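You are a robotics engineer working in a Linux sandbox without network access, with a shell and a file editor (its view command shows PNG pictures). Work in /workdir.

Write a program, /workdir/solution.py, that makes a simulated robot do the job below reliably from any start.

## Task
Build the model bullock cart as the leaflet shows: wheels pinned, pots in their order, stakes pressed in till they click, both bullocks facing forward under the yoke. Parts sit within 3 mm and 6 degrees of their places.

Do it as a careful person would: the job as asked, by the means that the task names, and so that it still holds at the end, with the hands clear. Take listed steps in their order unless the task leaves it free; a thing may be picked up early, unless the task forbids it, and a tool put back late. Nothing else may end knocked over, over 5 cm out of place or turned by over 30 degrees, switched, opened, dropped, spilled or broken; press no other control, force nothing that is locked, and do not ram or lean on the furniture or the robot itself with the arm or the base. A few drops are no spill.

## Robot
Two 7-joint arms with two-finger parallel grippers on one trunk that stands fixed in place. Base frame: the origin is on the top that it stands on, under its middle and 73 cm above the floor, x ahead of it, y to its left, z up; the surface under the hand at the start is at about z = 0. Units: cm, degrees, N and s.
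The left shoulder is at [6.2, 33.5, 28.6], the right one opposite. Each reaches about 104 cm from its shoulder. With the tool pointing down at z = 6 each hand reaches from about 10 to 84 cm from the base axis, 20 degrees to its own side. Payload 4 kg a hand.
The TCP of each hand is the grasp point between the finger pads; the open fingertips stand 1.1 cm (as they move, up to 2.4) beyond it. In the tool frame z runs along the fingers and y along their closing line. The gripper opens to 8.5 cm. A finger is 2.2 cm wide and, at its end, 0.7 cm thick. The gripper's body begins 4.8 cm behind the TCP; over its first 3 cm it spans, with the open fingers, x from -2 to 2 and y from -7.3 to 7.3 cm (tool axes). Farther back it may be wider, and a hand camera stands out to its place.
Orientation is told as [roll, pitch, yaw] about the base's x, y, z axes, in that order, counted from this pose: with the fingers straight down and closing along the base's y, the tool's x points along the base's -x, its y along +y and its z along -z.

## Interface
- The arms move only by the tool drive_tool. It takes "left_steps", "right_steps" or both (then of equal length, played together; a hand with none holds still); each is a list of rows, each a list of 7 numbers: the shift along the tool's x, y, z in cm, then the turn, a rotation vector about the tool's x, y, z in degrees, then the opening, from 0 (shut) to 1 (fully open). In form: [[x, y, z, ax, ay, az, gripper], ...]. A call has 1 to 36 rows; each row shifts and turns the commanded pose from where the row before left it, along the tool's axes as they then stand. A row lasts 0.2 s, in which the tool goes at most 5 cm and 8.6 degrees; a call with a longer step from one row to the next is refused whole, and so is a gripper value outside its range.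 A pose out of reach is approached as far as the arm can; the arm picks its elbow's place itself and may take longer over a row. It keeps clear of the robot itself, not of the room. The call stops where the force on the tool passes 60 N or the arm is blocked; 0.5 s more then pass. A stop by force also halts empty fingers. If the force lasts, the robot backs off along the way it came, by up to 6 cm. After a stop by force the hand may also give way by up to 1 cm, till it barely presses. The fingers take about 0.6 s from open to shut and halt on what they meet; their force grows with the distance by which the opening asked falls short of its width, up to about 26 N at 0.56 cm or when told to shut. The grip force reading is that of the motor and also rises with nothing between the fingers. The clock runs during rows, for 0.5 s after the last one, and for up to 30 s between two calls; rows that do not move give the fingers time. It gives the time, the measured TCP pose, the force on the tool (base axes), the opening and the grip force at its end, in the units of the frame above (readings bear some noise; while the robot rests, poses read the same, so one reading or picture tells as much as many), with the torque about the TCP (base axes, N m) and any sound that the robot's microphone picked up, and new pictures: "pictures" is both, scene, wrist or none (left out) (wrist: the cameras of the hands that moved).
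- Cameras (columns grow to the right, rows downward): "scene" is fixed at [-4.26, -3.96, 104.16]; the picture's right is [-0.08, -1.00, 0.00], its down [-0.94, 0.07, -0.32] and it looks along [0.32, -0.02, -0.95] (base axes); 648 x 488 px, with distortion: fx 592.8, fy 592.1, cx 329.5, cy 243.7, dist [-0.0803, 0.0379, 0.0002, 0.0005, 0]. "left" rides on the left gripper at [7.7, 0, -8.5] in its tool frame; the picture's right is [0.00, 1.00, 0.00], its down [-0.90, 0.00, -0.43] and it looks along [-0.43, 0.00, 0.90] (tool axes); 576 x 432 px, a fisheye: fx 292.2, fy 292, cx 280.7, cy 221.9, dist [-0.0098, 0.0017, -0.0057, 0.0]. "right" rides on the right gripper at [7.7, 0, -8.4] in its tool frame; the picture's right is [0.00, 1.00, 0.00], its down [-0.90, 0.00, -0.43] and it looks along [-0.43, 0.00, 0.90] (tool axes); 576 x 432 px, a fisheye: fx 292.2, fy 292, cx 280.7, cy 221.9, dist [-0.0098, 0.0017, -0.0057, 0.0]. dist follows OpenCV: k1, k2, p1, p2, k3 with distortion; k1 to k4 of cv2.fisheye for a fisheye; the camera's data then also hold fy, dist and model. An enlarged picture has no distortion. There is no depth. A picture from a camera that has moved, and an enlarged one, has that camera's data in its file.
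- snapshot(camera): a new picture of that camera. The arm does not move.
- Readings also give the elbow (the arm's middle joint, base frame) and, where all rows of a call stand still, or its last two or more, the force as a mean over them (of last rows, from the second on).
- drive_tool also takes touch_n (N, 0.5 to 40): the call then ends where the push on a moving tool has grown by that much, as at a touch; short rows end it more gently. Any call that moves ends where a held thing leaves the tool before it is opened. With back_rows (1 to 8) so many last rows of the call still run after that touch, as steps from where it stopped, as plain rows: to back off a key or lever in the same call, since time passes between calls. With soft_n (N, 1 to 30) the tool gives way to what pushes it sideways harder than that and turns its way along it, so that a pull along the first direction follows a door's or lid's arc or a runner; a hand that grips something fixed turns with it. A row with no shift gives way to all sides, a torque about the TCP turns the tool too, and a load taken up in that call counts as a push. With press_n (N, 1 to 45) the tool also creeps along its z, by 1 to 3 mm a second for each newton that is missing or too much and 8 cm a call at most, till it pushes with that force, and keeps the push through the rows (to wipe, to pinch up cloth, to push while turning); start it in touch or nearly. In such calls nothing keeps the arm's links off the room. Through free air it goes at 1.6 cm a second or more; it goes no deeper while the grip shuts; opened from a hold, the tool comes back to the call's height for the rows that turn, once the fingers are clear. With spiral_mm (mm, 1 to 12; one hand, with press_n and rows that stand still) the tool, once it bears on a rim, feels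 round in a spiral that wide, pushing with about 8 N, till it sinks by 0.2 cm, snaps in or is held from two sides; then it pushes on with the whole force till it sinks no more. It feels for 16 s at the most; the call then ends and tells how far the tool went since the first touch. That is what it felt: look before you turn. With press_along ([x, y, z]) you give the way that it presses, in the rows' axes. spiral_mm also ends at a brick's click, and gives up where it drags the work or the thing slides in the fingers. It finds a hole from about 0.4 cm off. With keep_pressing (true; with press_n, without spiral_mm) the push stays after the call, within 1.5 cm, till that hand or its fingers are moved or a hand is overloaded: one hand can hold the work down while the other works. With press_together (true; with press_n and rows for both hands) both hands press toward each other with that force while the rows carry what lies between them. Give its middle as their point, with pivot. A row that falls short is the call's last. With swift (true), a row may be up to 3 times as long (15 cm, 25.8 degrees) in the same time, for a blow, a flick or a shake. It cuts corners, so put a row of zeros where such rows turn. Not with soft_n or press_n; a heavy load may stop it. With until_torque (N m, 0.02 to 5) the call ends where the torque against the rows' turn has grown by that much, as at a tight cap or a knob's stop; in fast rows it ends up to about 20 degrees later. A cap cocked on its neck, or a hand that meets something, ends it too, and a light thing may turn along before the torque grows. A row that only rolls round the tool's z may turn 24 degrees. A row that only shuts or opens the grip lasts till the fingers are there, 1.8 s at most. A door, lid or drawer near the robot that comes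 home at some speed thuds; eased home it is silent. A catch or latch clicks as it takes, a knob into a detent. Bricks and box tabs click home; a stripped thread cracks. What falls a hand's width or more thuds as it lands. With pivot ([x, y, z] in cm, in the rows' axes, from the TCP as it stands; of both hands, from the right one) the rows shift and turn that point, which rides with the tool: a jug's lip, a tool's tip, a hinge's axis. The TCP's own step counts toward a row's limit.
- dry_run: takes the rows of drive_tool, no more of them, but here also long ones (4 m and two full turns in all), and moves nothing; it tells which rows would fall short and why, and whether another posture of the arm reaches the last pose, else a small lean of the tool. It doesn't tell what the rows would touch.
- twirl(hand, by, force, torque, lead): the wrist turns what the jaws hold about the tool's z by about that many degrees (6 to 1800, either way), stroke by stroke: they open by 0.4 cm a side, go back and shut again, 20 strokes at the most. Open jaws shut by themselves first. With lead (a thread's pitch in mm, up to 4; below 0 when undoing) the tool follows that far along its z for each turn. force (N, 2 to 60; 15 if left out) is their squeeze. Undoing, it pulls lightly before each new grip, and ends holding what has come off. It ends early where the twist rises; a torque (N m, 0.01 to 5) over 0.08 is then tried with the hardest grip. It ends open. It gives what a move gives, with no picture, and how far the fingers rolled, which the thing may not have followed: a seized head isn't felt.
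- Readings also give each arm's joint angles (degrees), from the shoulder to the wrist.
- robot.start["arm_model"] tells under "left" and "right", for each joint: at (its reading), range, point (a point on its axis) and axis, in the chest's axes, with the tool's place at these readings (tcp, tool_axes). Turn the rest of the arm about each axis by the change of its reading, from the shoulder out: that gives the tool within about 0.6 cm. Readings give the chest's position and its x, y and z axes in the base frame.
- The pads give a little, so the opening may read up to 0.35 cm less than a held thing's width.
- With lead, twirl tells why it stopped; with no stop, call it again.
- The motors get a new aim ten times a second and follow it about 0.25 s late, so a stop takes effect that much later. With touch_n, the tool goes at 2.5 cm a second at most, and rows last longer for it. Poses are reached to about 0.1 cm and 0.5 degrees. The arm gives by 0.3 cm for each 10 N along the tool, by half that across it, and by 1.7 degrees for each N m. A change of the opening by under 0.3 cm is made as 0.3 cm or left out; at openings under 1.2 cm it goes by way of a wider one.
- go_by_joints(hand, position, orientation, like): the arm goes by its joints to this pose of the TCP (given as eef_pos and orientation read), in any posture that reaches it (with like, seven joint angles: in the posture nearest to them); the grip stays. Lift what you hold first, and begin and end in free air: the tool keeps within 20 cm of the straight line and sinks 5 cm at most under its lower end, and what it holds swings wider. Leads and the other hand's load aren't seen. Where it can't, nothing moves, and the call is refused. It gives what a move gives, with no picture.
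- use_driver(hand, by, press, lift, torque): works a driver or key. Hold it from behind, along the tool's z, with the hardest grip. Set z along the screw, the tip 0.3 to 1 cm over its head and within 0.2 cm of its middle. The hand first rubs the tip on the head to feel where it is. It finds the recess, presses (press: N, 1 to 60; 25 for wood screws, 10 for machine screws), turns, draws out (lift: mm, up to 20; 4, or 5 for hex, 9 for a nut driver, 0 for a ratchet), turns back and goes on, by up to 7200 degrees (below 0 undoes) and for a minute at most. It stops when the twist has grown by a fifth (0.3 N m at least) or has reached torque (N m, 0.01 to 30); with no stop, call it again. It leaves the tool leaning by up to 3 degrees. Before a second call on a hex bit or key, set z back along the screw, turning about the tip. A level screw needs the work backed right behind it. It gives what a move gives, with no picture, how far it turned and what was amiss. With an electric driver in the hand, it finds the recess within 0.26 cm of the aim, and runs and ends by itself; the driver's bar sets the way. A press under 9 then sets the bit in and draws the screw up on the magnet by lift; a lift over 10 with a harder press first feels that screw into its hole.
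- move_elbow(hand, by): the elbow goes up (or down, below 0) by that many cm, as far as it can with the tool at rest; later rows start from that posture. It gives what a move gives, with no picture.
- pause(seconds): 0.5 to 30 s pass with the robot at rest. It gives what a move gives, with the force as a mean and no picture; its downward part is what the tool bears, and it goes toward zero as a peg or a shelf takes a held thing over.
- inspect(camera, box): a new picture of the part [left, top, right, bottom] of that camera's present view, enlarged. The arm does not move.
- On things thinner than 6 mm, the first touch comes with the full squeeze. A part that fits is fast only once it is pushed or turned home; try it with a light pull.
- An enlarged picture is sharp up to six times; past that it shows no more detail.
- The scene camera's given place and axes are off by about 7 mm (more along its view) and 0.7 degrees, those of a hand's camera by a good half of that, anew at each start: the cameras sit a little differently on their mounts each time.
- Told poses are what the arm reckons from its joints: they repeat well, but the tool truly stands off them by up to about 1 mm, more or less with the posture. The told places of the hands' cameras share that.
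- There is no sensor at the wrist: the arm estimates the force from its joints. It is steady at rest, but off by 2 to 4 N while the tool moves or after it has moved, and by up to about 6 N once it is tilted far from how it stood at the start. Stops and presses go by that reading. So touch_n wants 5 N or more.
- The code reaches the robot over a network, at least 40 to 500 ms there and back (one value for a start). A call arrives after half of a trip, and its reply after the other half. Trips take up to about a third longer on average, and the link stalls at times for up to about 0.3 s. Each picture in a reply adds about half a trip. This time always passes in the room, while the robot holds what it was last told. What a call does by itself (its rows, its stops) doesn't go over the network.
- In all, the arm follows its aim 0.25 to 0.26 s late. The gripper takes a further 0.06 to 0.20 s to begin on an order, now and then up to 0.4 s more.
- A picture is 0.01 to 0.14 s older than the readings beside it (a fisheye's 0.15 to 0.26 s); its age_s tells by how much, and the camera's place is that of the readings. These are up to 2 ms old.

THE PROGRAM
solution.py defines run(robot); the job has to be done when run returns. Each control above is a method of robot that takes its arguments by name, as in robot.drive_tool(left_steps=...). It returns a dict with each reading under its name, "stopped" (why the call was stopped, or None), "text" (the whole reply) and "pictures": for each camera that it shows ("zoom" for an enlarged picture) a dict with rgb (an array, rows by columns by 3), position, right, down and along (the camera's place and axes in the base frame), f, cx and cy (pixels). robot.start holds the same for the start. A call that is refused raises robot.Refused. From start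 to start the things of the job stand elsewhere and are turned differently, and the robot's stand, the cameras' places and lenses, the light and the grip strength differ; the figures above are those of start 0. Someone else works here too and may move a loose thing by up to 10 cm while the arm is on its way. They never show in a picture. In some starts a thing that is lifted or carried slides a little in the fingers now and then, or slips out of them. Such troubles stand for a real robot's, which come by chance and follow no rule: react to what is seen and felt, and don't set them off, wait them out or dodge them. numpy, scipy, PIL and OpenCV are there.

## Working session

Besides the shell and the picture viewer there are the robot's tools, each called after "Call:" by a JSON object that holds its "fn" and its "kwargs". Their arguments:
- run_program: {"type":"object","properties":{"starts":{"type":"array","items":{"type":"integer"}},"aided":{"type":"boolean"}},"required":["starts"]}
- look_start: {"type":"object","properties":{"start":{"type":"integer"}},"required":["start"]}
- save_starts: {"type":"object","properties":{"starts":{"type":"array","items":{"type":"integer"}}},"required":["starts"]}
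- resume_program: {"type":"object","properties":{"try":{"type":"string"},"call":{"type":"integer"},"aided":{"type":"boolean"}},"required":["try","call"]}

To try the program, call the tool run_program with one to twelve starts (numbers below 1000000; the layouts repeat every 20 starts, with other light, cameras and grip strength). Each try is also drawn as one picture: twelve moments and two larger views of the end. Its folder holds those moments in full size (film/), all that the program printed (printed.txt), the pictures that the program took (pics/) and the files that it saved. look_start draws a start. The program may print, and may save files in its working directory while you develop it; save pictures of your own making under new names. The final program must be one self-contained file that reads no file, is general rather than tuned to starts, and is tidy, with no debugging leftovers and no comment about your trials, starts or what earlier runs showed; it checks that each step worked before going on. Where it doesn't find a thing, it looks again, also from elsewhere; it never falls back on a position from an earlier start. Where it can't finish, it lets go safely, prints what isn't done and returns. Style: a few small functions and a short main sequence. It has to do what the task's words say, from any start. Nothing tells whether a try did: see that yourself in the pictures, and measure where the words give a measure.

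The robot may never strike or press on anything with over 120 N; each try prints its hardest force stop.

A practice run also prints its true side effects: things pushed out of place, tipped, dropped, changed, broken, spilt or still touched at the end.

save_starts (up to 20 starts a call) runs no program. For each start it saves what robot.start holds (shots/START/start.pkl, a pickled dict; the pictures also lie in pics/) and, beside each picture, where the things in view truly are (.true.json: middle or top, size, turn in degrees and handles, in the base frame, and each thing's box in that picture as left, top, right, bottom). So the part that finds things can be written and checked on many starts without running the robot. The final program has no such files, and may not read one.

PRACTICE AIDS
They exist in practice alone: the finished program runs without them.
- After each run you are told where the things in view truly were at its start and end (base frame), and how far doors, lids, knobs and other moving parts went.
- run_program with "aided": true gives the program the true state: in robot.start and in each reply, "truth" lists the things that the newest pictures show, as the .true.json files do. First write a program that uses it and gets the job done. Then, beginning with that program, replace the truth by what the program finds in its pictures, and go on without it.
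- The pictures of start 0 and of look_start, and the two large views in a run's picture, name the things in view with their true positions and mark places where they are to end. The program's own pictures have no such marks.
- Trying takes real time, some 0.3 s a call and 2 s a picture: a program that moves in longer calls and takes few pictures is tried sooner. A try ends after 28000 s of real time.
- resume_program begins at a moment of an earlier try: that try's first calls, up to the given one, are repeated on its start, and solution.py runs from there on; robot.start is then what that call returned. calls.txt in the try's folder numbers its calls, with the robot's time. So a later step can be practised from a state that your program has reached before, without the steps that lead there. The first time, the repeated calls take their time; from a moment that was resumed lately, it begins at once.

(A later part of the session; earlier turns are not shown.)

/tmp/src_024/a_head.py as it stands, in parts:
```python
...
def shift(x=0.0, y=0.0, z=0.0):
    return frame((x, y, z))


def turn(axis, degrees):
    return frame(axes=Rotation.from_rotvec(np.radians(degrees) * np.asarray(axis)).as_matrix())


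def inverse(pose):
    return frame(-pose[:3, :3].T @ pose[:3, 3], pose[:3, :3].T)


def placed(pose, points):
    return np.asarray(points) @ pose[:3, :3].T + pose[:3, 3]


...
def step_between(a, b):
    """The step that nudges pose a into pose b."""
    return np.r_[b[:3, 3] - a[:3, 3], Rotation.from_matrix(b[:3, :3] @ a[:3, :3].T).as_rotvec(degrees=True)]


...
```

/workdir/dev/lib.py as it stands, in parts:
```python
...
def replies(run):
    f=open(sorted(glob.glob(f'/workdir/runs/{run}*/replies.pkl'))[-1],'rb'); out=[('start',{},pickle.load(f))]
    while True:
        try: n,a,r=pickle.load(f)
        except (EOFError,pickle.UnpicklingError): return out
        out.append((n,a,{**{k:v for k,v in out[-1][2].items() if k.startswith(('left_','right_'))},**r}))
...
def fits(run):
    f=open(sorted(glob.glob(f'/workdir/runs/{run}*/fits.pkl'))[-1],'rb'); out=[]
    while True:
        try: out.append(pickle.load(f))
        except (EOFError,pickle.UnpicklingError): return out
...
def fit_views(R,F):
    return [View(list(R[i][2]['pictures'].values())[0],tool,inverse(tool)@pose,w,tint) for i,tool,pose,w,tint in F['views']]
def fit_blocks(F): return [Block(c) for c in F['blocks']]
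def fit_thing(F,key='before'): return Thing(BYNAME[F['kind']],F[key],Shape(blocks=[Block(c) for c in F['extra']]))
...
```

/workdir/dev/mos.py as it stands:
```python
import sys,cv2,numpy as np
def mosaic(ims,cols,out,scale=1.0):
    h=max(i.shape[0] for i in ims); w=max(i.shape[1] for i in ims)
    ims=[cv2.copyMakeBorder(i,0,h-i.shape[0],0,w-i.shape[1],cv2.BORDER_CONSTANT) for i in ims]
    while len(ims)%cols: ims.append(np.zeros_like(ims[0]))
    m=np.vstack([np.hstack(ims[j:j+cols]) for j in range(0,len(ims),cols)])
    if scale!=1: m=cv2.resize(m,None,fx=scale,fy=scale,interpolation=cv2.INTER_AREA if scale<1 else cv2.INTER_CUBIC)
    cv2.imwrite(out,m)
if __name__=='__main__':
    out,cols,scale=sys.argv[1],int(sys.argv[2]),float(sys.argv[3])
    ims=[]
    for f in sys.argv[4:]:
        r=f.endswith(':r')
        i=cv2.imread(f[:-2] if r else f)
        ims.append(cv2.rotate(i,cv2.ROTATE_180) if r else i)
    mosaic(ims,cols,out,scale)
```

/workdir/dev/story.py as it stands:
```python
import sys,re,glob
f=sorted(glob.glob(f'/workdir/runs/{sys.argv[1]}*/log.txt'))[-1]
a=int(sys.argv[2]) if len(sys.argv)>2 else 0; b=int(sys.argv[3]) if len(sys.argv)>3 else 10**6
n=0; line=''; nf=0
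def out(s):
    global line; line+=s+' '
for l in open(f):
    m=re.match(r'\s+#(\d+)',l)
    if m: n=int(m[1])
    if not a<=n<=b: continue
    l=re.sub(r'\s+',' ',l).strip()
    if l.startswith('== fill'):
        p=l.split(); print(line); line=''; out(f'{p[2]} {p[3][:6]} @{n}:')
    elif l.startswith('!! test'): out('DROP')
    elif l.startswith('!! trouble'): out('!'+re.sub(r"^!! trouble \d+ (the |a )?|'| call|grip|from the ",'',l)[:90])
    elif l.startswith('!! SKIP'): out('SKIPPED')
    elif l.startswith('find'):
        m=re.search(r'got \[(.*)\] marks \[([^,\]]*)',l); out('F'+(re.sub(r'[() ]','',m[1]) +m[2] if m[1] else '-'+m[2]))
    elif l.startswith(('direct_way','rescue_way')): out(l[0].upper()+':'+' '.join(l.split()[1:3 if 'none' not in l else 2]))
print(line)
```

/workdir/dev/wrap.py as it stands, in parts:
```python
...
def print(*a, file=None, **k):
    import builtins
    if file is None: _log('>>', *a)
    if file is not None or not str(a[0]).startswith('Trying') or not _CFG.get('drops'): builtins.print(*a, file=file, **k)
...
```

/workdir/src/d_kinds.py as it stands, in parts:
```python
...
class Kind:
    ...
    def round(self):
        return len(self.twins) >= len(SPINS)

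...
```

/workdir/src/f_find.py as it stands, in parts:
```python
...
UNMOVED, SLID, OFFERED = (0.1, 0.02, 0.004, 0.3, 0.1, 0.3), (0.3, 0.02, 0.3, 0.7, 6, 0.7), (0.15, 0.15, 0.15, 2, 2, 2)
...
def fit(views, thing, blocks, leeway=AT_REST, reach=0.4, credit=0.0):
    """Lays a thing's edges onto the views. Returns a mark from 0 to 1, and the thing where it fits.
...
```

Call:
{"fn": "run_program", "kwargs": {"starts": [61,64,66,67,68,70,72,73,77,79], "aided": true}}

```text
start 61: the program ran to its end; ended at 999 s after 779 calls; force stops 0; side effects: none; picture: runs/027_start61/film.png
truly, at the start (base frame, cm): cart body middle [35.4, -4.0, 4.8], turned -83.0 degrees; cart wheel middle [23.8, 20.3, 5.1], turned 2.0 degrees; brass linchpin middle [28.4, 25.9, 2.2], turned 2.0 degrees; side rail middle [26.5, -42.3, 1.1], turned 3.0 degrees; toy bullock middle [24.6, -33.6, 5.1], turned 3.0 degrees; cart wheel middle [37.8, 20.7, 5.1], turned 2.0 degrees; brass linchpin middle [32.8, 26.0, 2.2], turned 2.0 degrees; side rail middle [26.2, -38.2, 1.1], turned 3.0 degrees; toy bullock middle [24.3, -28.4, 5.1], turned 3.0 degrees; orange pot middle [41.3, -28.4, 3.1], turned 3.0 degrees; purple pot middle [41.9, -40.7, 3.1], turned 3.0 degrees; teal pot middle [41.6, -34.5, 3.1], turned 3.0 degrees; red yoke middle [36.6, -32.3, 1.1], turned 3.0 degrees; yellow stake middle [19.5, 32.3, 3.5], turned 2.0 degrees; yellow stake middle [23.8, 32.5, 3.5], turned 2.0 degrees; yellow stake middle [28.2, 32.6, 3.5], turned 2.0 degrees
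truly, at the end (base frame, cm): cart body middle [35.4, -4.0, 4.8], turned -83.0 degrees; cart wheel middle [40.1, 5.1, 6.3], turned -83.0 degrees; brass linchpin middle [26.9, 3.6, 6.8], turned -171.0 degrees; side rail middle [31.3, 4.1, 12.3], turned 97.0 degrees; toy bullock middle [40.1, -11.0, 6.1], turned -84.0 degrees; cart wheel middle [28.8, 3.8, 6.3], turned -83.0 degrees; brass linchpin middle [42.0, 5.3, 6.8], turned 22.0 degrees; side rail middle [37.7, 4.7, 12.3], turned 96.0 degrees; toy bullock middle [32.4, -11.9, 6.1], turned -83.0 degrees; orange pot middle [33.9, 9.1, 10.2], turned 40.0 degrees; purple pot middle [34.4, 4.4, 10.2], turned 69.0 degrees; teal pot middle [35.0, 0.0, 10.2], turned 55.0 degrees; red yoke middle [36.6, -13.7, 8.7], turned 96.0 degrees; yellow stake middle [38.3, -1.1, 10.4], turned 38.0 degrees; yellow stake middle [37.6, 4.8, 10.4], turned 8.0 degrees; yellow stake middle [37.0, 10.8, 10.4], turned -21.0 degrees

start 64: the program ran to its end; ended at 887 s after 670 calls; force stops 0; side effects: none; picture: runs/027_start64/film.png
truly, at the start (base frame, cm): cart body middle [36.1, -14.9, 4.8], turned -94.0 degrees; cart wheel middle [29.8, 9.2, 5.1], turned 5.0 degrees; brass linchpin middle [34.0, 15.1, 2.2], turned 5.0 degrees; side rail middle [31.7, -54.5, 1.1], turned 5.0 degrees; toy bullock middle [29.5, -45.8, 5.1], turned 5.0 degrees; cart wheel middle [43.7, 10.5, 5.1], turned 5.0 degrees; brass linchpin middle [38.4, 15.5, 2.2], turned 5.0 degrees; side rail middle [31.4, -50.3, 1.1], turned 5.0 degrees; toy bullock middle [29.1, -40.7, 5.1], turned 5.0 degrees; orange pot middle [46.1, -40.0, 3.1], turned 5.0 degrees; purple pot middle [47.1, -52.4, 3.1], turned 5.0 degrees;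 teal pot middle [46.6, -46.2, 3.1], turned 5.0 degrees; red yoke middle [41.5, -44.1, 1.1], turned 5.0 degrees; yellow stake middle [24.7, 21.0, 3.5], turned 5.0 degrees; yellow stake middle [29.0, 21.4, 3.5], turned 5.0 degrees; yellow stake middle [33.4, 21.8, 3.5], turned 5.0 degrees
truly, at the end (base frame, cm): cart body middle [36.1, -14.9, 4.8], turned -93.0 degrees; cart wheel middle [42.5, -6.7, 6.3], turned -93.0 degrees; brass linchpin middle [44.2, -6.8, 6.8], turned 32.0 degrees; side rail middle [33.4, -6.1, 12.3], turned 87.0 degrees; toy bullock middle [31.9, -22.1, 6.1], turned -94.0 degrees; cart wheel middle [30.9, -6.0, 6.3], turned -93.0 degrees; brass linchpin middle [29.0, -5.9, 6.8], turned 32.0 degrees; side rail middle [39.9, -6.6, 12.3], turned 87.0 degrees; toy bullock middle [39.5, -22.6, 6.1], turned -95.0 degrees; orange pot middle [37.0, -1.9, 10.2], turned 61.0 degrees; purple pot middle [36.5, -6.3, 10.2], turned 76.0 degrees; teal pot middle [36.4, -10.9, 10.2], turned 62.0 degrees; red yoke middle [35.5, -24.6, 8.7], turned 87.0 degrees; yellow stake middle [39.5, -12.6, 10.4], turned -14.0 degrees; yellow stake middle [39.8, -6.6, 10.4], turned 33.0 degrees; yellow stake middle [40.2, -0.6, 10.4], turned 48.0 degrees

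start 66: the program ran to its end; ended at 922 s after 660 calls; force stops 0; side effects: none; picture: runs/027_start66/film.png
truly, at the start (base frame, cm): cart body middle [37.1, -3.7, 4.8], turned -87.0 degrees; cart wheel middle [28.2, 20.7, 5.1], turned -1.0 degrees; brass linchpin middle [33.1, 26.1, 2.2], turned -1.0 degrees; side rail middle [31.3, -41.6, 1.1], turned -1.0 degrees; toy bullock middle [29.9, -32.8, 5.1], turned -1.0 degrees; cart wheel middle [42.2, 20.5, 5.1], turned -1.0 degrees; brass linchpin middle [37.5, 26.1, 2.2], turned -1.0 degrees; side rail middle [31.3, -37.4, 1.1], turned -1.0 degrees; toy bullock middle [30.0, -27.6, 5.1], turned -1.0 degrees; orange pot middle [46.9, -28.6, 3.1], turned -1.0 degrees; purple pot middle [46.8, -41.0, 3.1], turned -1.0 degrees; teal pot middle [46.8, -34.8, 3.1], turned -1.0 degrees; red yoke middle [42.0, -32.2, 1.1], turned -1.0 degrees; yellow stake middle [24.5, 33.0, 3.5], turned -1.0 degrees; yellow stake middle [28.9, 32.9, 3.5], turned -1.0 degrees; yellow stake middle [33.3, 32.8, 3.5], turned -1.0 degrees
truly, at the end (base frame, cm): cart body middle [37.0, -3.7, 4.8], turned -87.0 degrees; cart wheel middle [42.3, 5.1, 6.3], turned -87.0 degrees; brass linchpin middle [44.2, 5.1, 6.8], turned 15.0 degrees; side rail middle [33.4, 4.7, 12.3], turned 93.0 degrees; toy bullock middle [41.2, -11.1, 6.1], turned -87.0 degrees; cart wheel middle [30.9, 4.5, 6.3], turned -87.0 degrees; brass linchpin middle [28.9, 4.4, 6.8], turned -43.0 degrees; side rail middle [39.8, 5.0, 12.3], turned 93.0 degrees; toy bullock middle [33.6, -11.4, 6.1], turned -88.0 degrees; orange pot middle [36.4, 9.3, 10.2], turned 47.0 degrees; purple pot middle [36.5, 4.9, 10.2], turned 63.0 degrees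; teal pot middle [36.8, 0.2, 10.2], turned 47.0 degrees; red yoke middle [37.5, -13.5, 8.7], turned -87.0 degrees; yellow stake middle [40.1, -1.1, 10.4], turned 1.0 degrees; yellow stake middle [39.8, 4.9, 10.4], turned -58.0 degrees; yellow stake middle [39.5, 10.9, 10.4], turned 18.0 degrees

start 67: the program ran to its end; ended at 861 s after 644 calls; force stops 0; side effects: none; picture: runs/027_start67/film.png
truly, at the start (base frame, cm): cart body middle [38.0, -13.0, 4.8], turned -90.0 degrees; cart wheel middle [27.6, 10.5, 5.1], turned -1.0 degrees; brass linchpin middle [32.4, 15.9, 2.2], turned -1.0 degrees; side rail middle [31.5, -54.5, 1.1], turned 7.0 degrees; toy bullock middle [29.0, -45.9, 5.1], turned 7.0 degrees; cart wheel middle [41.6, 10.2, 5.1], turned -1.0 degrees; brass linchpin middle [36.8, 15.8, 2.2], turned -1.0 degrees; side rail middle [31.0, -50.3, 1.1], turned 7.0 degrees; toy bullock middle [28.4, -40.7, 5.1], turned 7.0 degrees; orange pot middle [45.3, -39.5, 3.1], turned 7.0 degrees; purple pot middle [46.8, -51.9, 3.1], turned 7.0 degrees; teal pot middle [46.0, -45.7, 3.1], turned 7.0 degrees; red yoke middle [40.9, -43.8, 1.1], turned 7.0 degrees; yellow stake middle [23.8, 22.7, 3.5], turned -1.0 degrees; yellow stake middle [28.2, 22.7, 3.5], turned -1.0 degrees; yellow stake middle [32.6, 22.6, 3.5], turned -1.0 degrees
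truly, at the end (base frame, cm): cart body middle [38.1, -13.0, 4.8], turned -90.0 degrees; cart wheel middle [43.7, -4.5, 6.3], turned -90.0 degrees; brass linchpin middle [30.4, -4.5, 6.8], turned -166.0 degrees; side rail middle [34.8, -4.5, 12.3], turned 90.0 degrees; toy bullock middle [34.3, -20.6, 6.1], turned -90.0 degrees; cart wheel middle [32.3, -4.6, 6.3], turned -90.0 degrees; brass linchpin middle [45.7, -4.5, 6.8], turned 30.0 degrees; side rail middle [41.3, -4.6, 12.3], turned 90.0 degrees; toy bullock middle [41.9, -20.6, 6.1], turned -90.0 degrees; orange pot middle [38.0, 0.0, 10.2], turned 67.0 degrees; purple pot middle [38.0, -4.5, 10.2], turned 82.0 degrees; teal pot middle [38.0, -9.2, 10.2], turned 52.0 degrees; red yoke middle [38.1, -22.8, 8.7], turned 90.0 degrees; yellow stake middle [41.2, -10.5, 10.4], turned 14.0 degrees; yellow stake middle [41.2, -4.5, 10.4], turned -16.0 degrees; yellow stake middle [41.2, 1.5, 10.4], turned 29.0 degrees

start 68: the program ran to its end; ended at 1143 s after 703 calls; force stops 0; side effects: none; picture: runs/027_start68/film.png
truly, at the start (base frame, cm): cart body middle [34.5, -10.2, 4.8], turned -84.0 degrees; cart wheel middle [22.3, 14.8, 5.1], turned -3.0 degrees; brass linchpin middle [27.4, 20.1, 2.2], turned -3.0 degrees; side rail middle [26.8, -47.2, 1.1], turned 0.0 degrees; toy bullock middle [25.4, -38.4, 5.1], turned 0.0 degrees; cart wheel middle [36.3, 14.1, 5.1], turned -3.0 degrees; brass linchpin middle [31.8, 19.8, 2.2], turned -3.0 degrees; side rail middle [26.8, -43.0, 1.1], turned 0.0 degrees; toy bullock middle [25.4, -33.2, 5.1], turned 0.0 degrees; orange pot middle [42.3, -34.0, 3.1], turned 0.0 degrees; purple pot middle [42.3, -46.4, 3.1], turned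 0.0 degrees; teal pot middle [42.3, -40.2, 3.1], turned 0.0 degrees; red yoke middle [37.4, -37.7, 1.1], turned 0.0 degrees; yellow stake middle [19.0, 27.2, 3.5], turned -3.0 degrees; yellow stake middle [23.4, 27.0, 3.5], turned -3.0 degrees; yellow stake middle [27.8, 26.7, 3.5], turned -3.0 degrees
truly, at the end (base frame, cm): cart body middle [34.4, -10.2, 4.8], turned -84.0 degrees; cart wheel middle [39.1, -1.1, 6.3], turned -84.0 degrees; brass linchpin middle [25.9, -2.6, 6.8], turned -161.0 degrees; side rail middle [30.2, -2.0, 12.3], turned 96.0 degrees; toy bullock middle [31.5, -18.0, 6.1], turned -84.0 degrees; cart wheel middle [27.8, -2.3, 6.3], turned -84.0 degrees; brass linchpin middle [41.1, -0.8, 6.8], turned 33.0 degrees; side rail middle [36.7, -1.4, 12.3], turned 97.0 degrees; toy bullock middle [39.1, -17.2, 6.1], turned -84.0 degrees; orange pot middle [32.9, 2.9, 10.2], turned 61.0 degrees; purple pot middle [33.3, -1.7, 10.2], turned 66.0 degrees; teal pot middle [34.0, -6.3, 10.2], turned 66.0 degrees; red yoke middle [35.5, -19.9, 8.7], turned 96.0 degrees; yellow stake middle [37.3, -7.3, 10.4], turned 2.0 degrees; yellow stake middle [36.6, -1.3, 10.4], turned 3.0 degrees; yellow stake middle [36.0, 4.6, 10.4], turned -10.0 degrees
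Trying again: the bullock slipped from the right hand's grip.

start 70: the program ran to its end; ended at 1003 s after 781 calls; force stops 0; side effects: none; picture: runs/027_start70/film.png
truly, at the start (base frame, cm): cart body middle [37.6, -10.9, 4.8], turned -92.0 degrees; cart wheel middle [28.2, 15.3, 5.1], turned 0.0 degrees; brass linchpin middle [33.0, 20.8, 2.2], turned 0.0 degrees; side rail middle [30.5, -47.5, 1.1], turned 0.0 degrees; toy bullock middle [29.1, -38.6, 5.1], turned 0.0 degrees; cart wheel middle [42.2, 15.3, 5.1], turned 0.0 degrees; brass linchpin middle [37.4, 20.8, 2.2], turned 0.0 degrees; side rail middle [30.5, -43.3, 1.1], turned 0.0 degrees; toy bullock middle [29.1, -33.4, 5.1], turned 0.0 degrees; orange pot middle [46.1, -34.4, 3.1], turned 0.0 degrees; purple pot middle [46.0, -46.8, 3.1], turned 0.0 degrees; teal pot middle [46.0, -40.6, 3.1], turned 0.0 degrees; red yoke middle [41.2, -38.0, 1.1], turned 0.0 degrees; yellow stake middle [24.2, 27.5, 3.5], turned 0.0 degrees; yellow stake middle [28.6, 27.5, 3.5], turned 0.0 degrees; yellow stake middle [33.0, 27.5, 3.5], turned 0.0 degrees
truly, at the end (base frame, cm): cart body middle [37.5, -10.8, 4.8], turned -92.0 degrees; cart wheel middle [43.6, -2.5, 6.3], turned -92.0 degrees; brass linchpin middle [45.5, -2.6, 6.8], turned 27.0 degrees; side rail middle [34.6, -2.2, 12.3], turned 88.0 degrees; toy bullock middle [33.5, -18.2, 6.1], turned -92.0 degrees; cart wheel middle [32.1, -2.1, 6.3], turned -92.0 degrees; brass linchpin middle [30.2, -2.1, 6.8], turned 74.0 degrees; side rail middle [41.0, -2.4, 12.3], turned 88.0 degrees; toy bullock middle [41.1, -18.4, 6.1], turned -92.0 degrees; orange pot middle [38.0, 2.3, 10.2], turned 43.0 degrees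; purple pot middle [37.8, -2.3, 10.2], turned 58.0 degrees; teal pot middle [37.6, -7.0, 10.2], turned 58.0 degrees; red yoke middle [37.2, -20.6, 8.7], turned 88.0 degrees; yellow stake middle [40.8, -8.4, 10.4], turned 13.0 degrees; yellow stake middle [41.0, -2.5, 10.4], turned -33.0 degrees; yellow stake middle [41.2, 3.5, 10.4], turned 28.0 degrees
Trying again: the yoke is not where it was.

start 72: the program ran to its end; ended at 1253 s after 861 calls; force stops 0; side effects: none; picture: runs/027_start72/film.png
truly, at the start (base frame, cm): cart body middle [32.6, -5.0, 4.8], turned -95.0 degrees; cart wheel middle [24.0, 18.5, 5.1], turned 0.0 degrees; brass linchpin middle [28.8, 24.0, 2.2], turned 0.0 degrees; side rail middle [26.8, -42.2, 1.1], turned 0.0 degrees; toy bullock middle [25.4, -33.4, 5.1], turned 0.0 degrees; cart wheel middle [38.0, 18.5, 5.1], turned 0.0 degrees; brass linchpin middle [33.2, 24.0, 2.2], turned 0.0 degrees; side rail middle [26.8, -38.0, 1.1], turned 0.0 degrees; toy bullock middle [25.4, -28.2, 5.1], turned 0.0 degrees; orange pot middle [42.3, -29.0, 3.1], turned 0.0 degrees; purple pot middle [42.3, -41.4, 3.1], turned 0.0 degrees; teal pot middle [42.3, -35.2, 3.1], turned 0.0 degrees; red yoke middle [37.4, -32.7, 1.1], turned 0.0 degrees; yellow stake middle [20.0, 30.7, 3.5], turned 0.0 degrees; yellow stake middle [24.4, 30.7, 3.5], turned 0.0 degrees; yellow stake middle [28.8, 30.7, 3.5], turned 0.0 degrees
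truly, at the end (base frame, cm): cart body middle [31.6, -5.0, 4.8], turned -92.0 degrees; cart wheel middle [37.5, 3.3, 6.3], turned -92.0 degrees; brass linchpin middle [39.4, 3.3, 6.8], turned -2.0 degrees; side rail middle [28.5, 3.5, 12.3], turned 88.0 degrees; toy bullock middle [35.2, -12.6, 6.1], turned -91.0 degrees; cart wheel middle [26.1, 3.7, 6.3], turned -92.0 degrees; brass linchpin middle [24.1, 3.7, 6.8], turned -62.0 degrees; side rail middle [34.9, 3.4, 12.3], turned 88.0 degrees; toy bullock middle [27.5, -12.4, 6.1], turned -92.0 degrees; orange pot middle [31.9, 8.1, 10.2], turned 59.0 degrees; purple pot middle [31.8, 3.5, 10.2], turned 73.0 degrees; teal pot middle [31.7, -1.1, 10.2], turned 44.0 degrees; red yoke middle [31.4, -14.7, 8.7], turned -91.0 degrees; yellow stake middle [34.9, -2.6, 10.4], turned -16.0 degrees; yellow stake middle [28.5, -2.4, 10.4], turned 14.0 degrees; yellow stake middle [28.6, 3.6, 10.4], turned -17.0 degrees
Trying again: the wheel slipped from the left hand's grip.
Trying again: the wheel slipped from the left hand's grip.
Trying again: the fingers met something beside the wheel.

start 73: the program ran to its end; ended at 920 s after 726 calls; force stops 0; side effects: none; picture: runs/027_start73/film.png
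truly, at the start (base frame, cm): cart body middle [30.0, -14.1, 4.8], turned -93.0 degrees; cart wheel middle [23.0, 9.5, 5.1], turned 2.0 degrees; brass linchpin middle [27.6, 15.1, 2.2], turned 2.0 degrees; side rail middle [26.8, -51.0, 1.1], turned 1.0 degrees; toy bullock middle [25.2, -42.2, 5.1], turned 1.0 degrees; cart wheel middle [37.0, 10.0, 5.1], turned 2.0 degrees; brass linchpin middle [32.0, 15.3, 2.2], turned 2.0 degrees; side rail middle [26.7, -46.8, 1.1], turned 1.0 degrees; toy bullock middle [25.1, -37.0, 5.1], turned 1.0 degrees; orange pot middle [42.1, -37.6, 3.1], turned 1.0 degrees; purple pot middle [42.3, -50.0, 3.1], turned 1.0 degrees; teal pot middle [42.2, -43.8, 3.1], turned 1.0 degrees; red yoke middle [37.3, -41.4, 1.1], turned 1.0 degrees; yellow stake middle [18.5, 21.5, 3.5], turned 2.0 degrees; yellow stake middle [22.9, 21.7, 3.5], turned 2.0 degrees; yellow stake middle [27.3, 21.8, 3.5], turned 2.0 degrees
truly, at the end (base frame, cm): cart body middle [30.0, -14.3, 4.8], turned -93.0 degrees; cart wheel middle [36.1, -6.1, 6.3], turned -93.0 degrees; brass linchpin middle [38.1, -6.2, 6.8], turned 43.0 degrees; side rail middle [27.2, -5.7, 12.3], turned 87.0 degrees; toy bullock middle [25.8, -21.6, 6.1], turned -93.0 degrees; cart wheel middle [24.8, -5.5, 6.3], turned -93.0 degrees; brass linchpin middle [22.8, -5.3, 6.8], turned -30.0 degrees; side rail middle [33.7, -5.9, 12.3], turned 87.0 degrees; toy bullock middle [33.3, -21.9, 6.1], turned -93.0 degrees; orange pot middle [30.7, -1.1, 10.2], turned 58.0 degrees; purple pot middle [30.4, -5.6, 10.2], turned 73.0 degrees; teal pot middle [30.2, -10.3, 10.2], turned 58.0 degrees; red yoke middle [29.4, -24.0, 8.7], turned 87.0 degrees; yellow stake middle [33.3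, -11.9, 10.4], turned 44.0 degrees; yellow stake middle [33.6, -5.9, 10.4], turned 14.0 degrees; yellow stake middle [34.0, 0.1, 10.4], turned -16.0 degrees

start 77: the program ran to its end; ended at 874 s after 643 calls; force stops 0; side effects: none; picture: runs/027_start77/film.png
truly, at the start (base frame, cm): cart body middle [31.9, -5.5, 4.8], turned -92.0 degrees; cart wheel middle [23.7, 18.0, 5.1], turned 1.0 degrees; brass linchpin middle [28.4, 23.6, 2.2], turned 1.0 degrees; side rail middle [26.7, -42.7, 1.1], turned 2.0 degrees; toy bullock middle [24.9, -33.9, 5.1], turned 2.0 degrees; cart wheel middle [37.7, 18.2, 5.1], turned 1.0 degrees; brass linchpin middle [32.8, 23.7, 2.2], turned 1.0 degrees; side rail middle [26.5, -38.5, 1.1], turned 2.0 degrees; toy bullock middle [24.8, -28.7, 5.1], turned 2.0 degrees; orange pot middle [41.7, -29.0, 3.1], turned 2.0 degrees; purple pot middle [42.1, -41.4, 3.1], turned 2.0 degrees; teal pot middle [41.9, -35.2, 3.1], turned 2.0 degrees; red yoke middle [37.0, -32.8, 1.1], turned 2.0 degrees; yellow stake middle [19.5, 30.1, 3.5], turned 1.0 degrees; yellow stake middle [23.9, 30.2, 3.5], turned 1.0 degrees; yellow stake middle [28.3, 30.3, 3.5], turned 1.0 degrees
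truly, at the end (base frame, cm): cart body middle [31.9, -5.5, 4.8], turned -92.0 degrees; cart wheel middle [37.9, 2.8, 6.3], turned -93.0 degrees; brass linchpin middle [24.6, 3.3, 6.8], turned 179.0 degrees; side rail middle [29.0, 3.0, 12.3], turned 88.0 degrees; toy bullock middle [35.4, -13.2, 6.1], turned -93.0 degrees; cart wheel middle [26.5, 3.2, 6.3], turned -92.0 degrees; brass linchpin middle [39.9, 2.7, 6.8], turned 14.0 degrees; side rail middle [35.4, 2.8, 12.3], turned 87.0 degrees; toy bullock middle [27.9, -12.8, 6.1], turned -92.0 degrees; orange pot middle [32.5, 7.5, 10.2], turned 59.0 degrees; purple pot middle [32.1, 3.1, 10.2], turned 75.0 degrees; teal pot middle [32.1, -1.6, 10.2], turned 59.0 degrees; red yoke middle [31.5, -15.2, 8.7], turned 88.0 degrees; yellow stake middle [35.2, -3.1, 10.4], turned -16.0 degrees; yellow stake middle [35.4, 2.9, 10.4], turned 13.0 degrees; yellow stake middle [35.7, 8.9, 10.4], turned -16.0 degrees

start 79: the program ran to its end; ended at 1063 s after 706 calls; force stops 0; side effects: none; picture: runs/027_start79/film.png
truly, at the start (base frame, cm): cart body middle [31.1, -4.7, 4.8], turned -92.0 degrees; cart wheel middle [24.8, 19.8, 5.1], turned 0.0 degrees; brass linchpin middle [29.6, 25.3, 2.2], turned 0.0 degrees; side rail middle [26.5, -41.6, 1.1], turned 2.0 degrees; toy bullock middle [24.8, -32.9, 5.1], turned 2.0 degrees; cart wheel middle [38.8, 19.8, 5.1], turned 0.0 degrees; brass linchpin middle [34.0, 25.3, 2.2], turned 0.0 degrees; side rail middle [26.4, -37.4, 1.1], turned 2.0 degrees; toy bullock middle [24.6, -27.7, 5.1], turned 2.0 degrees; orange pot middle [41.6, -27.9, 3.1], turned 2.0 degrees; purple pot middle [42.0, -40.3, 3.1], turned 2.0 degrees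; teal pot middle [41.8, -34.1, 3.1], turned 2.0 degrees; red yoke middle [36.8, -31.8, 1.1], turned 2.0 degrees; yellow stake middle [20.8, 32.0, 3.5], turned 0.0 degrees; yellow stake middle [25.2, 32.0, 3.5], turned 0.0 degrees; yellow stake middle [29.6, 32.0, 3.5], turned 0.0 degrees
truly, at the end (base frame, cm): cart body middle [31.2, -4.7, 4.8], turned -93.0 degrees; cart wheel middle [37.3, 3.5, 6.3], turned -92.0 degrees; brass linchpin middle [23.9, 4.2, 6.8], turned 178.0 degrees; side rail middle [28.3, 3.9, 12.3], turned 87.0 degrees; toy bullock middle [34.6, -12.3, 6.1], turned -93.0 degrees; cart wheel middle [25.9, 4.1, 6.3], turned -93.0 degrees; brass linchpin middle [39.2, 3.5, 6.8], turned 12.0 degrees; side rail middle [34.7, 3.6, 12.3], turned 87.0 degrees; toy bullock middle [27.1, -12.0, 6.1], turned -93.0 degrees; orange pot middle [31.8, 8.4, 10.2], turned 45.0 degrees; purple pot middle [31.6, 3.8, 10.2], turned 74.0 degrees; teal pot middle [31.3, -0.8, 10.2], turned 29.0 degrees; red yoke middle [30.8, -14.4, 8.7], turned -92.0 degrees; yellow stake middle [34.5, -2.3, 10.4], turned -15.0 degrees; yellow stake middle [34.8, 3.7, 10.4], turned -2.0 degrees; yellow stake middle [28.1, -2.1, 10.4], turned -138.0 degrees
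Trying again: the teal pot is not where it was.
```

```bash
cd /workdir; python3 dev/judge.py 027; python3 dev/own.py 027 | grep -v "^   " | cut -c1-330; python3 dev/story.py 027_start72 0 400 | cut -c1-250
```

```text
027_start61 780 calls 0s wheel1:0.08/16 linch2:0.17/4 linch3:0.10/4 worst 0.20 rail
027_start64 671 calls 0s linch2:0.15/3 linch3:0.05/4 worst 0.26 wheel
027_start66 661 calls 0s linch2:0.05/5 linch3:0.10/3 worst 0.12 purple pot
027_start67 645 calls 0s linch2:0.07/3 linch3:0.07/4 worst 0.14 teal pot
027_start68 704 calls 0s linch2:0.07/5 linch3:0.16/4 worst 0.22 purple pot
     !! trouble 15 the bullock slipped from the right hand's grip call 545 ['fetch', 'move', 'follow', 'order']
027_start70 782 calls 0s linch2:0.09/4 linch3:0.08/4 worst 0.11 bullock
     !! trouble 17 the yoke is not where it was call 654 ['fetch', 'grasp']
027_start72 862 calls 0s wheel0:0.10/120 wheel1:0.09/16 linch2:0.17/4 linch3:0.17/5 worst 0.23 rail
     !! trouble 0 the wheel slipped from the left hand's grip call 74 ['fetch', 'move', 'follow', 'order']
     !! trouble 0 the wheel slipped from the left hand's grip call 141 ['fetch', 'move', 'follow', 'order']
     !! trouble 0 the fingers met something beside the wheel call 205 ['fetch', 'pass_over', 'grasp', 'close_in']
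027_start73 727 calls 0s linch2:0.12/3 linch3:0.05/5 worst 0.22 purple pot
027_start77 644 calls 0s wheel1:0.01/14 linch2:0.08/4 linch3:0.08/4 worst 0.17 orange pot
027_start79 707 calls 0s wheel1:0.04/15 linch2:0.12/3 linch3:0.15/4 worst 0.18 stake
     !! trouble 6 the teal pot is not where it was call 255 ['fetch', 'grasp']
027_start61 cartmin 0.38 jumps [] off [] pins [(274, 9.2), (284, 8.5), (290, 7.8), (301, 7.3), (306, 6.2), (311, 6.9), (316, 6.0), (740, 8.1), (749, 6.6)] review [(0.2, 'stake'), (0.23, 'stake')]
027_start64 cartmin 0.43 jumps [] off [] pins [(167, 5.7), (197, 6.3), (201, 7.5), (206, 6.5), (215, 7.7), (220, 6.4), (224, 7.1), (632, 5.3), (640, 7.1)] review [(0.22, 'linch'), (0.23, 'stake')]
027_start66 cartmin 0.41 jumps [] off [(140, 'linch', 0.17)] pins [(158, 3.9), (197, 6.7), (206, 8.6), (211, 8.5), (216, 8.0), (220, 6.7), (228, 5.8), (623, 4.7), (631, 5.0)] review [(0.18, 'stake'), (0.27, 'stake')]
027_start67 cartmin 0.50 jumps [] off [] pins [(148, 8.1), (154, 8.4), (159, 5.4), (189, 4.1), (607, 4.5), (615, 5.4)] review [(0.21, 'stake'), (0.23, 'linch')]
027_start68 cartmin 0.46 jumps [] off [] pins [(147, 7.8), (153, 8.0), (162, 7.0), (174, 8.1), (204, 6.9), (208, 4.6), (665, 6.3), (673, 5.4)] review [(0.27, 'linch'), (0.27, 'stake')]
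027_start70 cartmin 0.47 jumps [] off [] pins [(208, 6.4), (216, 7.3), (221, 6.1), (229, 7.0), (237, 5.9), (241, 5.9), (271, 6.3), (741, 5.3), (749, 5.8)] review [(0.23, 'stake'), (0.29, 'stake')]
027_start72 cartmin 0.07 jumps [] off [(767, 'bullo', 0.19)] pins [(359, 8.0), (369, 7.4), (378, 6.2), (383, 5.1), (413, 10.1), (417, 5.9), (823, 7.7), (831, 8.0)] review [(0.16, 'stake'), (0.22, 'stake')]
027_start73 cartmin 0.44 jumps [] off [(143, 'linch', 0.17), (275, 'purpl', 0.16), (613, 'bullo', 0.18)] pins [(197, 7.2), (209, 5.4), (213, 5.6), (217, 12.7), (227, 4.6), (669, 4.2), (677, 5.9), (689, 7.5), (695, 5.1)] review [(0.21, 'stake'), (0.26, 'stake')]
027_start77 cartmin 0.44 jumps [] off [] pins [(145, 7.8), (157, 7.0), (164, 6.4), (170, 6.1), (200, 5.9), (603, 7.8), (611, 5.9)] review [(0.16, 'stake'), (0.19, 'stake')]
027_start79 cartmin 0.41 jumps [] off [] pins [(145, 7.3), (150, 5.0), (180, 7.8), (185, 7.5), (189, 6.5), (193, 6.7), (198, 5.3), (669, 3.7), (677, 5.2)] review [(0.16, 'stake'), (0.18, 'stake')]

0 wheel @65: D:0.00 l !wheel slipped left hands  74 [fetch, move, follow, order] 
0 wheel @104: F[38.3,13.1,2.8],[0.03,-0.2,0.98],np.int6430.67 F[38.3,13.1,2.8],[0.0,-0.17,0.99],np.int6460.68 D:none R:0.46 l !wheel slipped left hands  141 [fetch, move, follow, order] 
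0 wheel @169: F[38.5,13.0,2.8],[-0.0,-0.17,0.98],np.int6430.57 D:none R:0.47 l !fingers met something beside the wheel 205 [fetch, pass_over, grasp, close_in] 
0 wheel @241: F[12.1,-11.3,1.0],[-0.0,-0.0,1.0],np.int6430.57 D:none R:0.33 l 
1 wheel @300: D:0.48 l 
2 linchp @328: D:1.29 l D:1.33 l 
3 linchp @384: D:1.16 l 
```

```bash
cd /workdir; cat > dev/track.py <<'E'
# usage: track.py run name tol : changes of a thing's true place, in the cart's frame if near the cart
exec(open('/workdir/dev/lib.py').read())
run,name,tol=sys.argv[1],sys.argv[2],float(sys.argv[3]); f=open(glob.glob(f'/workdir/runs/{run}*/replies.pkl')[0],'rb'); r=pickle.load(f); i=0; last=[]
while True:
    now=[np.r_[t['centre'],t['yaw'],t.get('tilt',0)] for t in r.get('truth') or [] if name in t['name']]
    for c in now:
        if not any(np.linalg.norm(c[:3]-l[:3])<tol for l in last[-6:]): print(i,c); last.append(c)
    try: r=pickle.load(f)[2]; i+=1
    except EOFError: break
E
python3 dev/track.py 027_start64 wheel 0.09 | awk '$1>84' | tail -14; python3 dev/track.py 027_start72 "cart body" 0.15; python3 dev/track.py 027_start70 yoke 0.5 | head -4; grep -B10 "trouble 17" runs/027_start70/log.txt | cut -c1-150; grep -B26 "trouble.*call 205" runs/027_start72/log.txt | cut -c1-150;
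```

```text
85 [ 26.7  -5.9   6.3 -94.    0. ]
86 [ 27.7  -5.8   6.3 -94.    0. ]
88 [ 31.   -6.    6.3 -94.    1. ]
102 [29.8  9.2  9.1  5.   0. ]
105 [ 47.   -7.1  12.5 -93.    0. ]
108 [ 47.   -7.1   6.3 -94.    0. ]
111 [ 46.7  -7.    6.3 -93.    0. ]
112 [ 45.7  -6.9   6.4 -93.    0. ]
113 [ 45.7  -6.9   6.3 -93.    0. ]
113 [ 31.   -6.    6.3 -93.    0. ]
114 [ 42.3  -6.7   6.3 -94.    0. ]
114 [ 30.9  -6.    6.3 -93.    0. ]
116 [ 42.5  -6.7   6.3 -94.    0. ]
0 [ 32.6  -5.    4.8 -95.    0. ]
196 [ 31.6  -5.    4.8 -91.    0. ]
0 [ 41.2 -38.    1.1   0.    0. ]
652 [ 36.4 -36.9   1.1   3.    0. ]
720 [ 36.2 -36.9   5.2   3.    0. ]
723 [ 37.2 -20.5  14.6  88.    0. ]
   #649 r 10r  [ 41.15 -38.    13.01] [-0.2  0.3 89.5] F [0.  0.6 0.5] w 2.79 
   #650 r 2r  [ 41.11 -37.96   8.35] [ 0.2  0.  89.6] F [-2.2  1.6  4. ] w 2.79 
   #651 snapshot right 
  fit yoke mark 0.90 at [ 41.13 -38.02   0.6 ] step [ 0.01 -0.06 -0.   -0.03  0.   -0.07]
  fit yoke mark 0.90 at [ 41.13 -38.02   0.6 ] step [ 0.01 -0.06 -0.   -0.03  0.   -0.07]
   #652 r 1r  [ 41.12 -38.     5.38] [ 0.   0.4 89.6] F [-1.3  1.2  2.5] w 2.79 
   #653 r 5r {'touch_n': 9} [ 41.15 -37.95   3.4 ] [ 0.   0.4 89.6] F [0.2 1.1 1.4] w 2.79 
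   #654 snapshot right 
  fit yoke mark 0.01 at [ 41.18 -37.8    0.6 ] step [ 0.04  0.22  0.    0.01 -0.   -0.35]
  fit yoke mark 0.02 at [ 40.53 -37.84   0.6 ] step [-0.61  0.19  0.    0.    0.    7.54]
!! trouble 17 the yoke is not where it was call 654 ['fetch', 'grasp']
  fit wheel mark 0.49 at [38.57 12.97  2.77] step [ 0.02  0.   -0.   -0.19  0.05  0.01]
  fit wheel mark 0.50 at [38.57 12.96  2.77] step [ 0.02 -0.   -0.   -0.22 -0.   -0.  ]
   #193 l 1r  [39.03 12.75  5.74] [  -7.5   -8.9 -140.8] F [ 0.2 -0.7  0.4] w 2.2 
   #194 l 4r  [39.82 12.77  9.6 ] [  -7.6   -8.9 -140.8] F [ 1.3  0.4 -0.1] w 2.2 
   #195 inspect left 
  fit wheel mark 0.29 at [0.22 0.02 3.01] step [-0.    0.02  0.   -0.11 -0.04  0.03]
  fit wheel mark 0.46 at [0.17 0.03 3.09] step [-0.05  0.03  0.08 -0.26 -1.03  0.07]
  fit wheel mark 0.46 at [0.17 0.03 3.09] step [-0.1   0.03 -0.21 -0.26 -1.04  0.07]
  fit wheel mark 0.47 at [0.17 0.03 3.09] step [-0.15  0.03 -0.5  -0.25 -1.06  0.07]
  handover 2.81 r w1.00 [26.  0. 28.] 0.3s
   #196 l 2r  [39.84 12.8  14.67] [  -7.5   -8.9 -140.8] F [ 1.1 -0.7 -0.7] w 2.16 
   #197 l 30r  [25.32  1.87 30.33] [  0.4  38.  110.3] F [ 0.2 -0.5 -2.2] w 2.16 
   #198 l 1r  [25.3   1.94 30.31] [ -0.1  38.1 110.1] F [ 0.6 -0.2 -2.4] w 2.16 
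   #199 inspect left 
  fit wheel mark 0.03 at [0.39 0.04 3.09] step [ 0.22  0.02  0.   -0.01 -0.01  0.  ]
  fit wheel mark 0.03 at [0.35 0.02 2.98] step [ 0.18 -0.01 -0.11  0.    8.91 -0.04]
  fit wheel mark 0.05 at [0.05 0.02 3.09] step [ 0.06 -0.01 -0.24  0.22 11.15 -0.11]
  fit wheel mark 0.04 at [-0.13  0.03  3.35] step [ 0.07  0.   -0.21  0.04 10.25 -0.06]
   #200 r 1r  [ 28.85 -43.8   44.88] [  0.    0.2 179.9] F [1.5 1.2 0.4] w 2.3 
   #201 r 19r  [27.59 -4.37 44.45] [ -26.9    0.1 -160. ] F [ 1.9 -1.2  0.2] w 2.3 
   #202 r 3r  [27.69 -4.47 37.43] [ -27.1   -0.1 -159.9] F [ 0.7 -1.6  0.3] w 2.3 
   #203 snapshot right 
  fit wheel mark 0.10 at [26.03  0.05 27.83] step [ 0.06 -0.05 -0.1   0.41  0.48 -0.62]
  fit wheel mark 0.12 at [26.01  0.08 27.84] step [ 0.04 -0.03 -0.09  2.71  0.26  1.36]
   #204 r 2r  [27.3  -3.46 34.54] [ -29.4    0.7 -158.5] F [ 0.6 -0.1  1. ] w 2.3 
   #205 r 5r {'touch_n': 9} [27.19 -3.18 33.79] [ -29.6    0.9 -158.5] F [-0.3 -1.4  0.8] w 2.3 stopped in row 5 (right hand): the force on the tool c
!! trouble 0 the fingers met something beside the wheel call 205 ['fetch', 'pass_over', 'grasp', 'close_in']
```

```bash
cd /workdir; cat > /tmp/t7.py <<'E'
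exec(open('/workdir/dev/lib.py').read())
from collections import defaultdict
S=defaultdict(list)
for d in sorted(glob.glob('/workdir/runs/02[67]_*')):
    n=d.split('/')[-1]
    try: FF=fits(n)
    except Exception: continue
    best=defaultdict(float)
    for f in FF:
        if f['args'] and f['args'][0] in(UNMOVED,SLID): best[f['call'],f['kind']]=max(best[f['call'],f['kind']],f['mark'])
    for (c,k),m in best.items(): S[k].append((round(float(m),2),n[-2:],c))
    if n[:3]=='027':
        f=open(d+'/replies.pkl','rb'); pickle.load(f); i=0; out=[]; watch=[]
        while i<340:
            nm,a,r=pickle.load(f); i+=1
            T=r.get('truth') or []
            if a.get('touch_n')==12 and len(a.get('left_steps',a.get('right_steps')))>10: watch=[i,i+2,i+3]; p=np.array(r[('left' if 'left_steps' in a else 'right')+'_eef_pos'])
            if i in watch:
                c=[t for t in T if t['name']=='cart body'][0]; C=shift(*c['centre'][:2],0)@turn(Z,c['yaw'])@shift(-8.5)
                w=min((t for t in T if 'wheel' in t['name']),key=lambda t:np.linalg.norm(t['centre']-p)); out.append('%s%.2f'%('| ' if i==watch[0] else '',abs(placed(inverse(C),w['centre'])[1])))
        print(n,*out)
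for k,v in S.items(): print(k,len(v),sorted(v)[:6])
E
python3 /tmp/t7.py; grep -A8 "#113 " runs/027_start64/log.txt | cut -c1-150
```

```text
027_start61 | 5.60 5.60 5.60 | 5.77 5.77 5.77
027_start64 | 5.71 5.71 5.71 | 5.76 5.96 5.96
027_start66 | 5.66 5.66 5.66 | 5.75 5.75 5.75
027_start67 | 5.70 5.70 5.70 | 5.60 5.60 5.60
027_start68 | 5.74 5.75 5.75 | 5.63 5.63 5.63
027_start70 | 5.70 5.70 5.70 | 5.81 5.81 5.81
027_start72 | 5.80 5.80 5.80 | 5.60 5.61 5.61
027_start73 | 5.65 5.65 5.65 | 5.77 5.77 5.77
027_start77 | 5.70 5.70 5.70 | 5.71 5.71 5.71
027_start79 | 5.85 5.85 5.85 | 5.66 5.66 5.66
wheel 113 [(0.05, '72', 199), (0.47, '72', 195), (0.53, '79', 74), (0.55, '72', 266), (0.55, '77', 74), (0.57, '56', 80)]
linchpin 109 [(0.26, '67', 173), (0.27, '67', 170), (0.35, '67', 176), (0.38, '56', 135), (0.4, '42', 168), (0.42, '40', 132)]
orange pot 54 [(0.17, '58', 205), (0.23, '58', 208), (0.23, '58', 211), (0.24, '79', 212), (0.25, '77', 214), (0.28, '72', 430)]
purple pot 54 [(0.22, '64', 260), (0.22, '64', 263), (0.24, '45', 225), (0.24, '64', 266), (0.24, '79', 235), (0.34, '55', 217)]
teal pot 54 [(0.32, '77', 260), (0.37, '67', 249), (0.37, '79', 318), (0.38, '72', 476), (0.4, '40', 267), (0.4, '77', 263)]
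stake 326 [(0.28, '55', 271), (0.29, '43', 287), (0.29, '43', 318), (0.29, '73', 311), (0.29, '73', 317), (0.3, '40', 298)]
rail 108 [(0.44, '45', 502), (0.64, '40', 522), (0.68, '51', 504), (0.69, '43', 495), (0.69, '66', 528), (0.7, '51', 507)]
bullock 124 [(0.0, '51', 530), (0.0, '55', 518), (0.0, '55', 521), (0.0, '55', 541), (0.0, '55', 544), (0.0, '56', 559)]
yoke 54 [(0.38, '64', 614), (0.43, '64', 617), (0.46, '73', 653), (0.46, '79', 650), (0.47, '66', 604), (0.49, '58', 628)]
   #113 snapshot left 
  fit cart mark 0.88 at [36.77 -6.34 -0.03] step [-0.01  0.   -0.03  0.07 -0.01 -0.02]
   #114 l 17r {'touch_n': 12} [42.4  -6.8  12.01] [-0.1  0.  86.2] F [ 3.  -0.4  4.8] w 1.0 
   #115 snapshot left 
  fit cart mark 0.86 at [36.75 -6.35 -0.01] step [-0.02 -0.01 -0.01  0.04 -0.11  0.03]
   #116 l 1r  [42.39 -6.8  11.99] [-0.1  0.  86.2] F [0.6 0.2 1.1] w 1.85 
   #117 snapshot left 
  fit cart mark 0.85 at [36.75 -6.36 -0.01] step [-0.   -0.01 -0.01  0.02 -0.08 -0.  ]
   #118 inspect left 
```

```bash
cd /workdir; cat > /tmp/t8.py <<'E'
exec(open('/workdir/dev/lib.py').read())
from collections import defaultdict
S=defaultdict(list)
for n in ['026_start51','026_start55','026_start56','026_start58','027_start72','027_start73','027_start64','023_start18']:
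    FF=fits(n); R=replies(n); G=defaultdict(list)
    for f in FF:
        if f['args'] and f['args'][0] in(UNMOVED,SLID): G[f['call'],f['kind']].append(f)
    for (c,k),fs in G.items():
        if k=='bullock' or max(f['mark'] for f in fs)<0.26:
            ms=[fit(fit_views(R,f),fit_thing(f),fit_blocks(f),*f['args'][:2],0.2) for f in fs]
            S[k].append((round(float(max(m for m,_ in ms)),2),n[-2:],c))
            m0,t0=ms[0]; m1,t1=max(ms[1:],key=lambda p:p[0])
            if m1>1.3*m0 or max(f['mark'] for f in fs[1:])>1.3*fs[0]['mark']: print(n,c,k,'old',np.array([f['mark'] for f in fs]),'new',np.array([m for m,_ in ms]),step_between(t0.pose,t1.pose))
    del R,FF,G
for k,v in S.items(): print(k,len(v),sorted(v)[:8])
E
python3 /tmp/t8.py
```

```text
026_start51 530 bullock old [0. 0. 0. 0.] new [0.17 0.24 0.24 0.24] [-0.01 -0.01  0.04  0.2   0.24 -0.28]
026_start51 552 bullock old [0.17 0.25 0.24 0.25] new [0.17 0.25 0.24 0.25] [ 0.15 -0.01 -0.11  0.05  0.61  0.15]
026_start56 556 bullock old [0.28 0.48 0.44 0.46] new [0.28 0.48 0.44 0.46] [-0.   -0.01  0.03  0.18  0.61 -0.18]
026_start56 579 bullock old [0.38 0.52 0.52 0.51] new [0.38 0.52 0.52 0.51] [ 0.06  0.   -0.01  0.4   0.62 -0.54]
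026_start58 535 bullock old [0.16 0.23 0.23 0.09] new [0.16 0.23 0.23 0.09] [-0.03  0.   -0.02  0.03 -0.71 -0.15]
026_start58 552 bullock old [0.32 0.43 0.43 0.25] new [0.32 0.43 0.43 0.25] [-0.13 -0.01  0.11  0.03 -0.62 -0.05]
026_start58 609 bullock old [0.23 0.36 0.36 0.36] new [0.23 0.36 0.36 0.36] [-0.06 -0.    0.11  0.29  1.1  -0.05]
027_start72 199 wheel old [0.03 0.03 0.05 0.04] new [0.03 0.03 0.05 0.04] [-0.35 -0.02 -0.01  0.23 11.16 -0.11]
027_start72 755 bullock old [0.16 0.2  0.2  0.2 ] new [0.23 0.28 0.28 0.28] [-0.06 -0.02  0.05  0.44 -0.22 -0.25]
027_start72 780 bullock old [0.26 0.38 0.38 0.38] new [0.26 0.38 0.38 0.38] [ 0.06 -0.01  0.06 -0.12  0.73  0.32]
027_start73 560 bullock old [0.21 0.32 0.15 0.21] new [0.21 0.32 0.15 0.21] [-0.01 -0.   -0.07  0.01 -0.63  0.04]
027_start73 626 bullock old [0.27 0.36 0.37 0.37] new [0.27 0.36 0.37 0.37] [ 0.14 -0.    0.02 -0.19  1.4   0.26]
027_start64 563 bullock old [0.2  0.35 0.35 0.38] new [0.2  0.35 0.35 0.38] [ 0.06  0.    0.05  0.33  0.97 -0.48]
027_start64 588 bullock old [0.31 0.42 0.38 0.43] new [0.31 0.42 0.38 0.43] [ 0.1   0.    0.04  0.37  0.94 -0.55]
023_start18 400 linchpin old [0.08 0.11 0.02 0.04] new [0.08 0.12 0.02 0.05] [-0.08  0.01  0.03  0.    2.56  0.21]
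023_start18 578 linchpin old [0.07 0.07 0.11 0.04] new [0.07 0.07 0.11 0.04] [-0.16  0.01  0.21  0.    1.39  0.15]
023_start18 1832 rail old [0.1  0.19 0.18 0.19] new [0.1  0.19 0.18 0.19] [-0.02 -0.01  0.56 -0.01 -0.61 -0.39]
bullock 54 [(0.21, '58', 539), (0.22, '73', 580), (0.22, '73', 595), (0.23, '18', 2103), (0.23, '55', 541), (0.23, '58', 535), (0.24, '51', 530), (0.24, '51', 533)]
orange pot 3 [(0.17, '58', 205), (0.23, '58', 208), (0.23, '58', 211)]
wheel 1 [(0.05, '72', 199)]
purple pot 3 [(0.22, '64', 260), (0.22, '64', 263), (0.24, '64', 266)]
linchpin 4 [(0.08, '18', 396), (0.11, '18', 578), (0.12, '18', 400), (0.2, '18', 582)]
rail 1 [(0.19, '18', 1832)]
```

```bash
cd /workdir; cat dev/pins.py; python3 - <<'E'
import re,glob
for f in sorted(glob.glob('/workdir/runs/02[67]_*/log.txt')):
    s=open(f).read(); out=[]
    for m in re.finditer(r'== fill [23] linchpin(.*?)(?=== fill)',s,re.S): out.append(m[1].count('inspect')-5+1)
    if '== fill 17' in s: out.append(s.split('== fill 17')[-1].count('fit linchpin')//2-1)
    print(f[14:25],out)
E
```

```text
# pin state over time (truth), relative to the cart
exec(open('/workdir/dev/lib.py').read())
for run in sys.argv[1:]:
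    R=replies(run); last={}
    print(run)
    C=None
    for i,(n,a,r) in enumerate(R):
        T=r.get('truth') or []
        for t in T:
            if t['name']=='cart body': C=shift(*t['centre'][:2],0)@turn(Z,t['yaw'])@shift(-8.5)
        for t in T:
            if t['name']=='brass linchpin' and C is not None:
                p=placed(inverse(C),t['centre'])
                if abs(p[0])<1 and abs(abs(p[1])-7.65)<1 and p[2]<7.5:
                    k=int(p[1]>0); v=(t.get('tilt'),t['yaw'])
                    if last.get(k)!=v: print('  ',i,n,a.get('camera'),'pin',k,p,{q:t[q] for q in t if q not in('name','centre','box','size')})
                    last[k]=v
026_start40 [2, 5, 2]
026_start41 []
026_start42 [2, 2, 2]
026_start43 [3, 2, 2]
026_start45 [2, 2, 2]
026_start47 []
026_start51 [3, 1, 2]
026_start53 []
026_start55 [1, 2, 2]
026_start56 [2, 5, 2]
026_start58 [2, 2, 2]
026_start59 []
027_start61 [6, 15, 2]
027_start64 [4, 6, 2]
027_start66 [3, 7, 2]
027_start67 [3, 1, 2]
027_start68 [4, 2, 2]
027_start70 [15, 1, 2]
027_start72 [4, 2, 2]
027_start73 [3, 5, 4]
027_start77 [4, 1, 2]
027_start79 [2, 5, 2]
```

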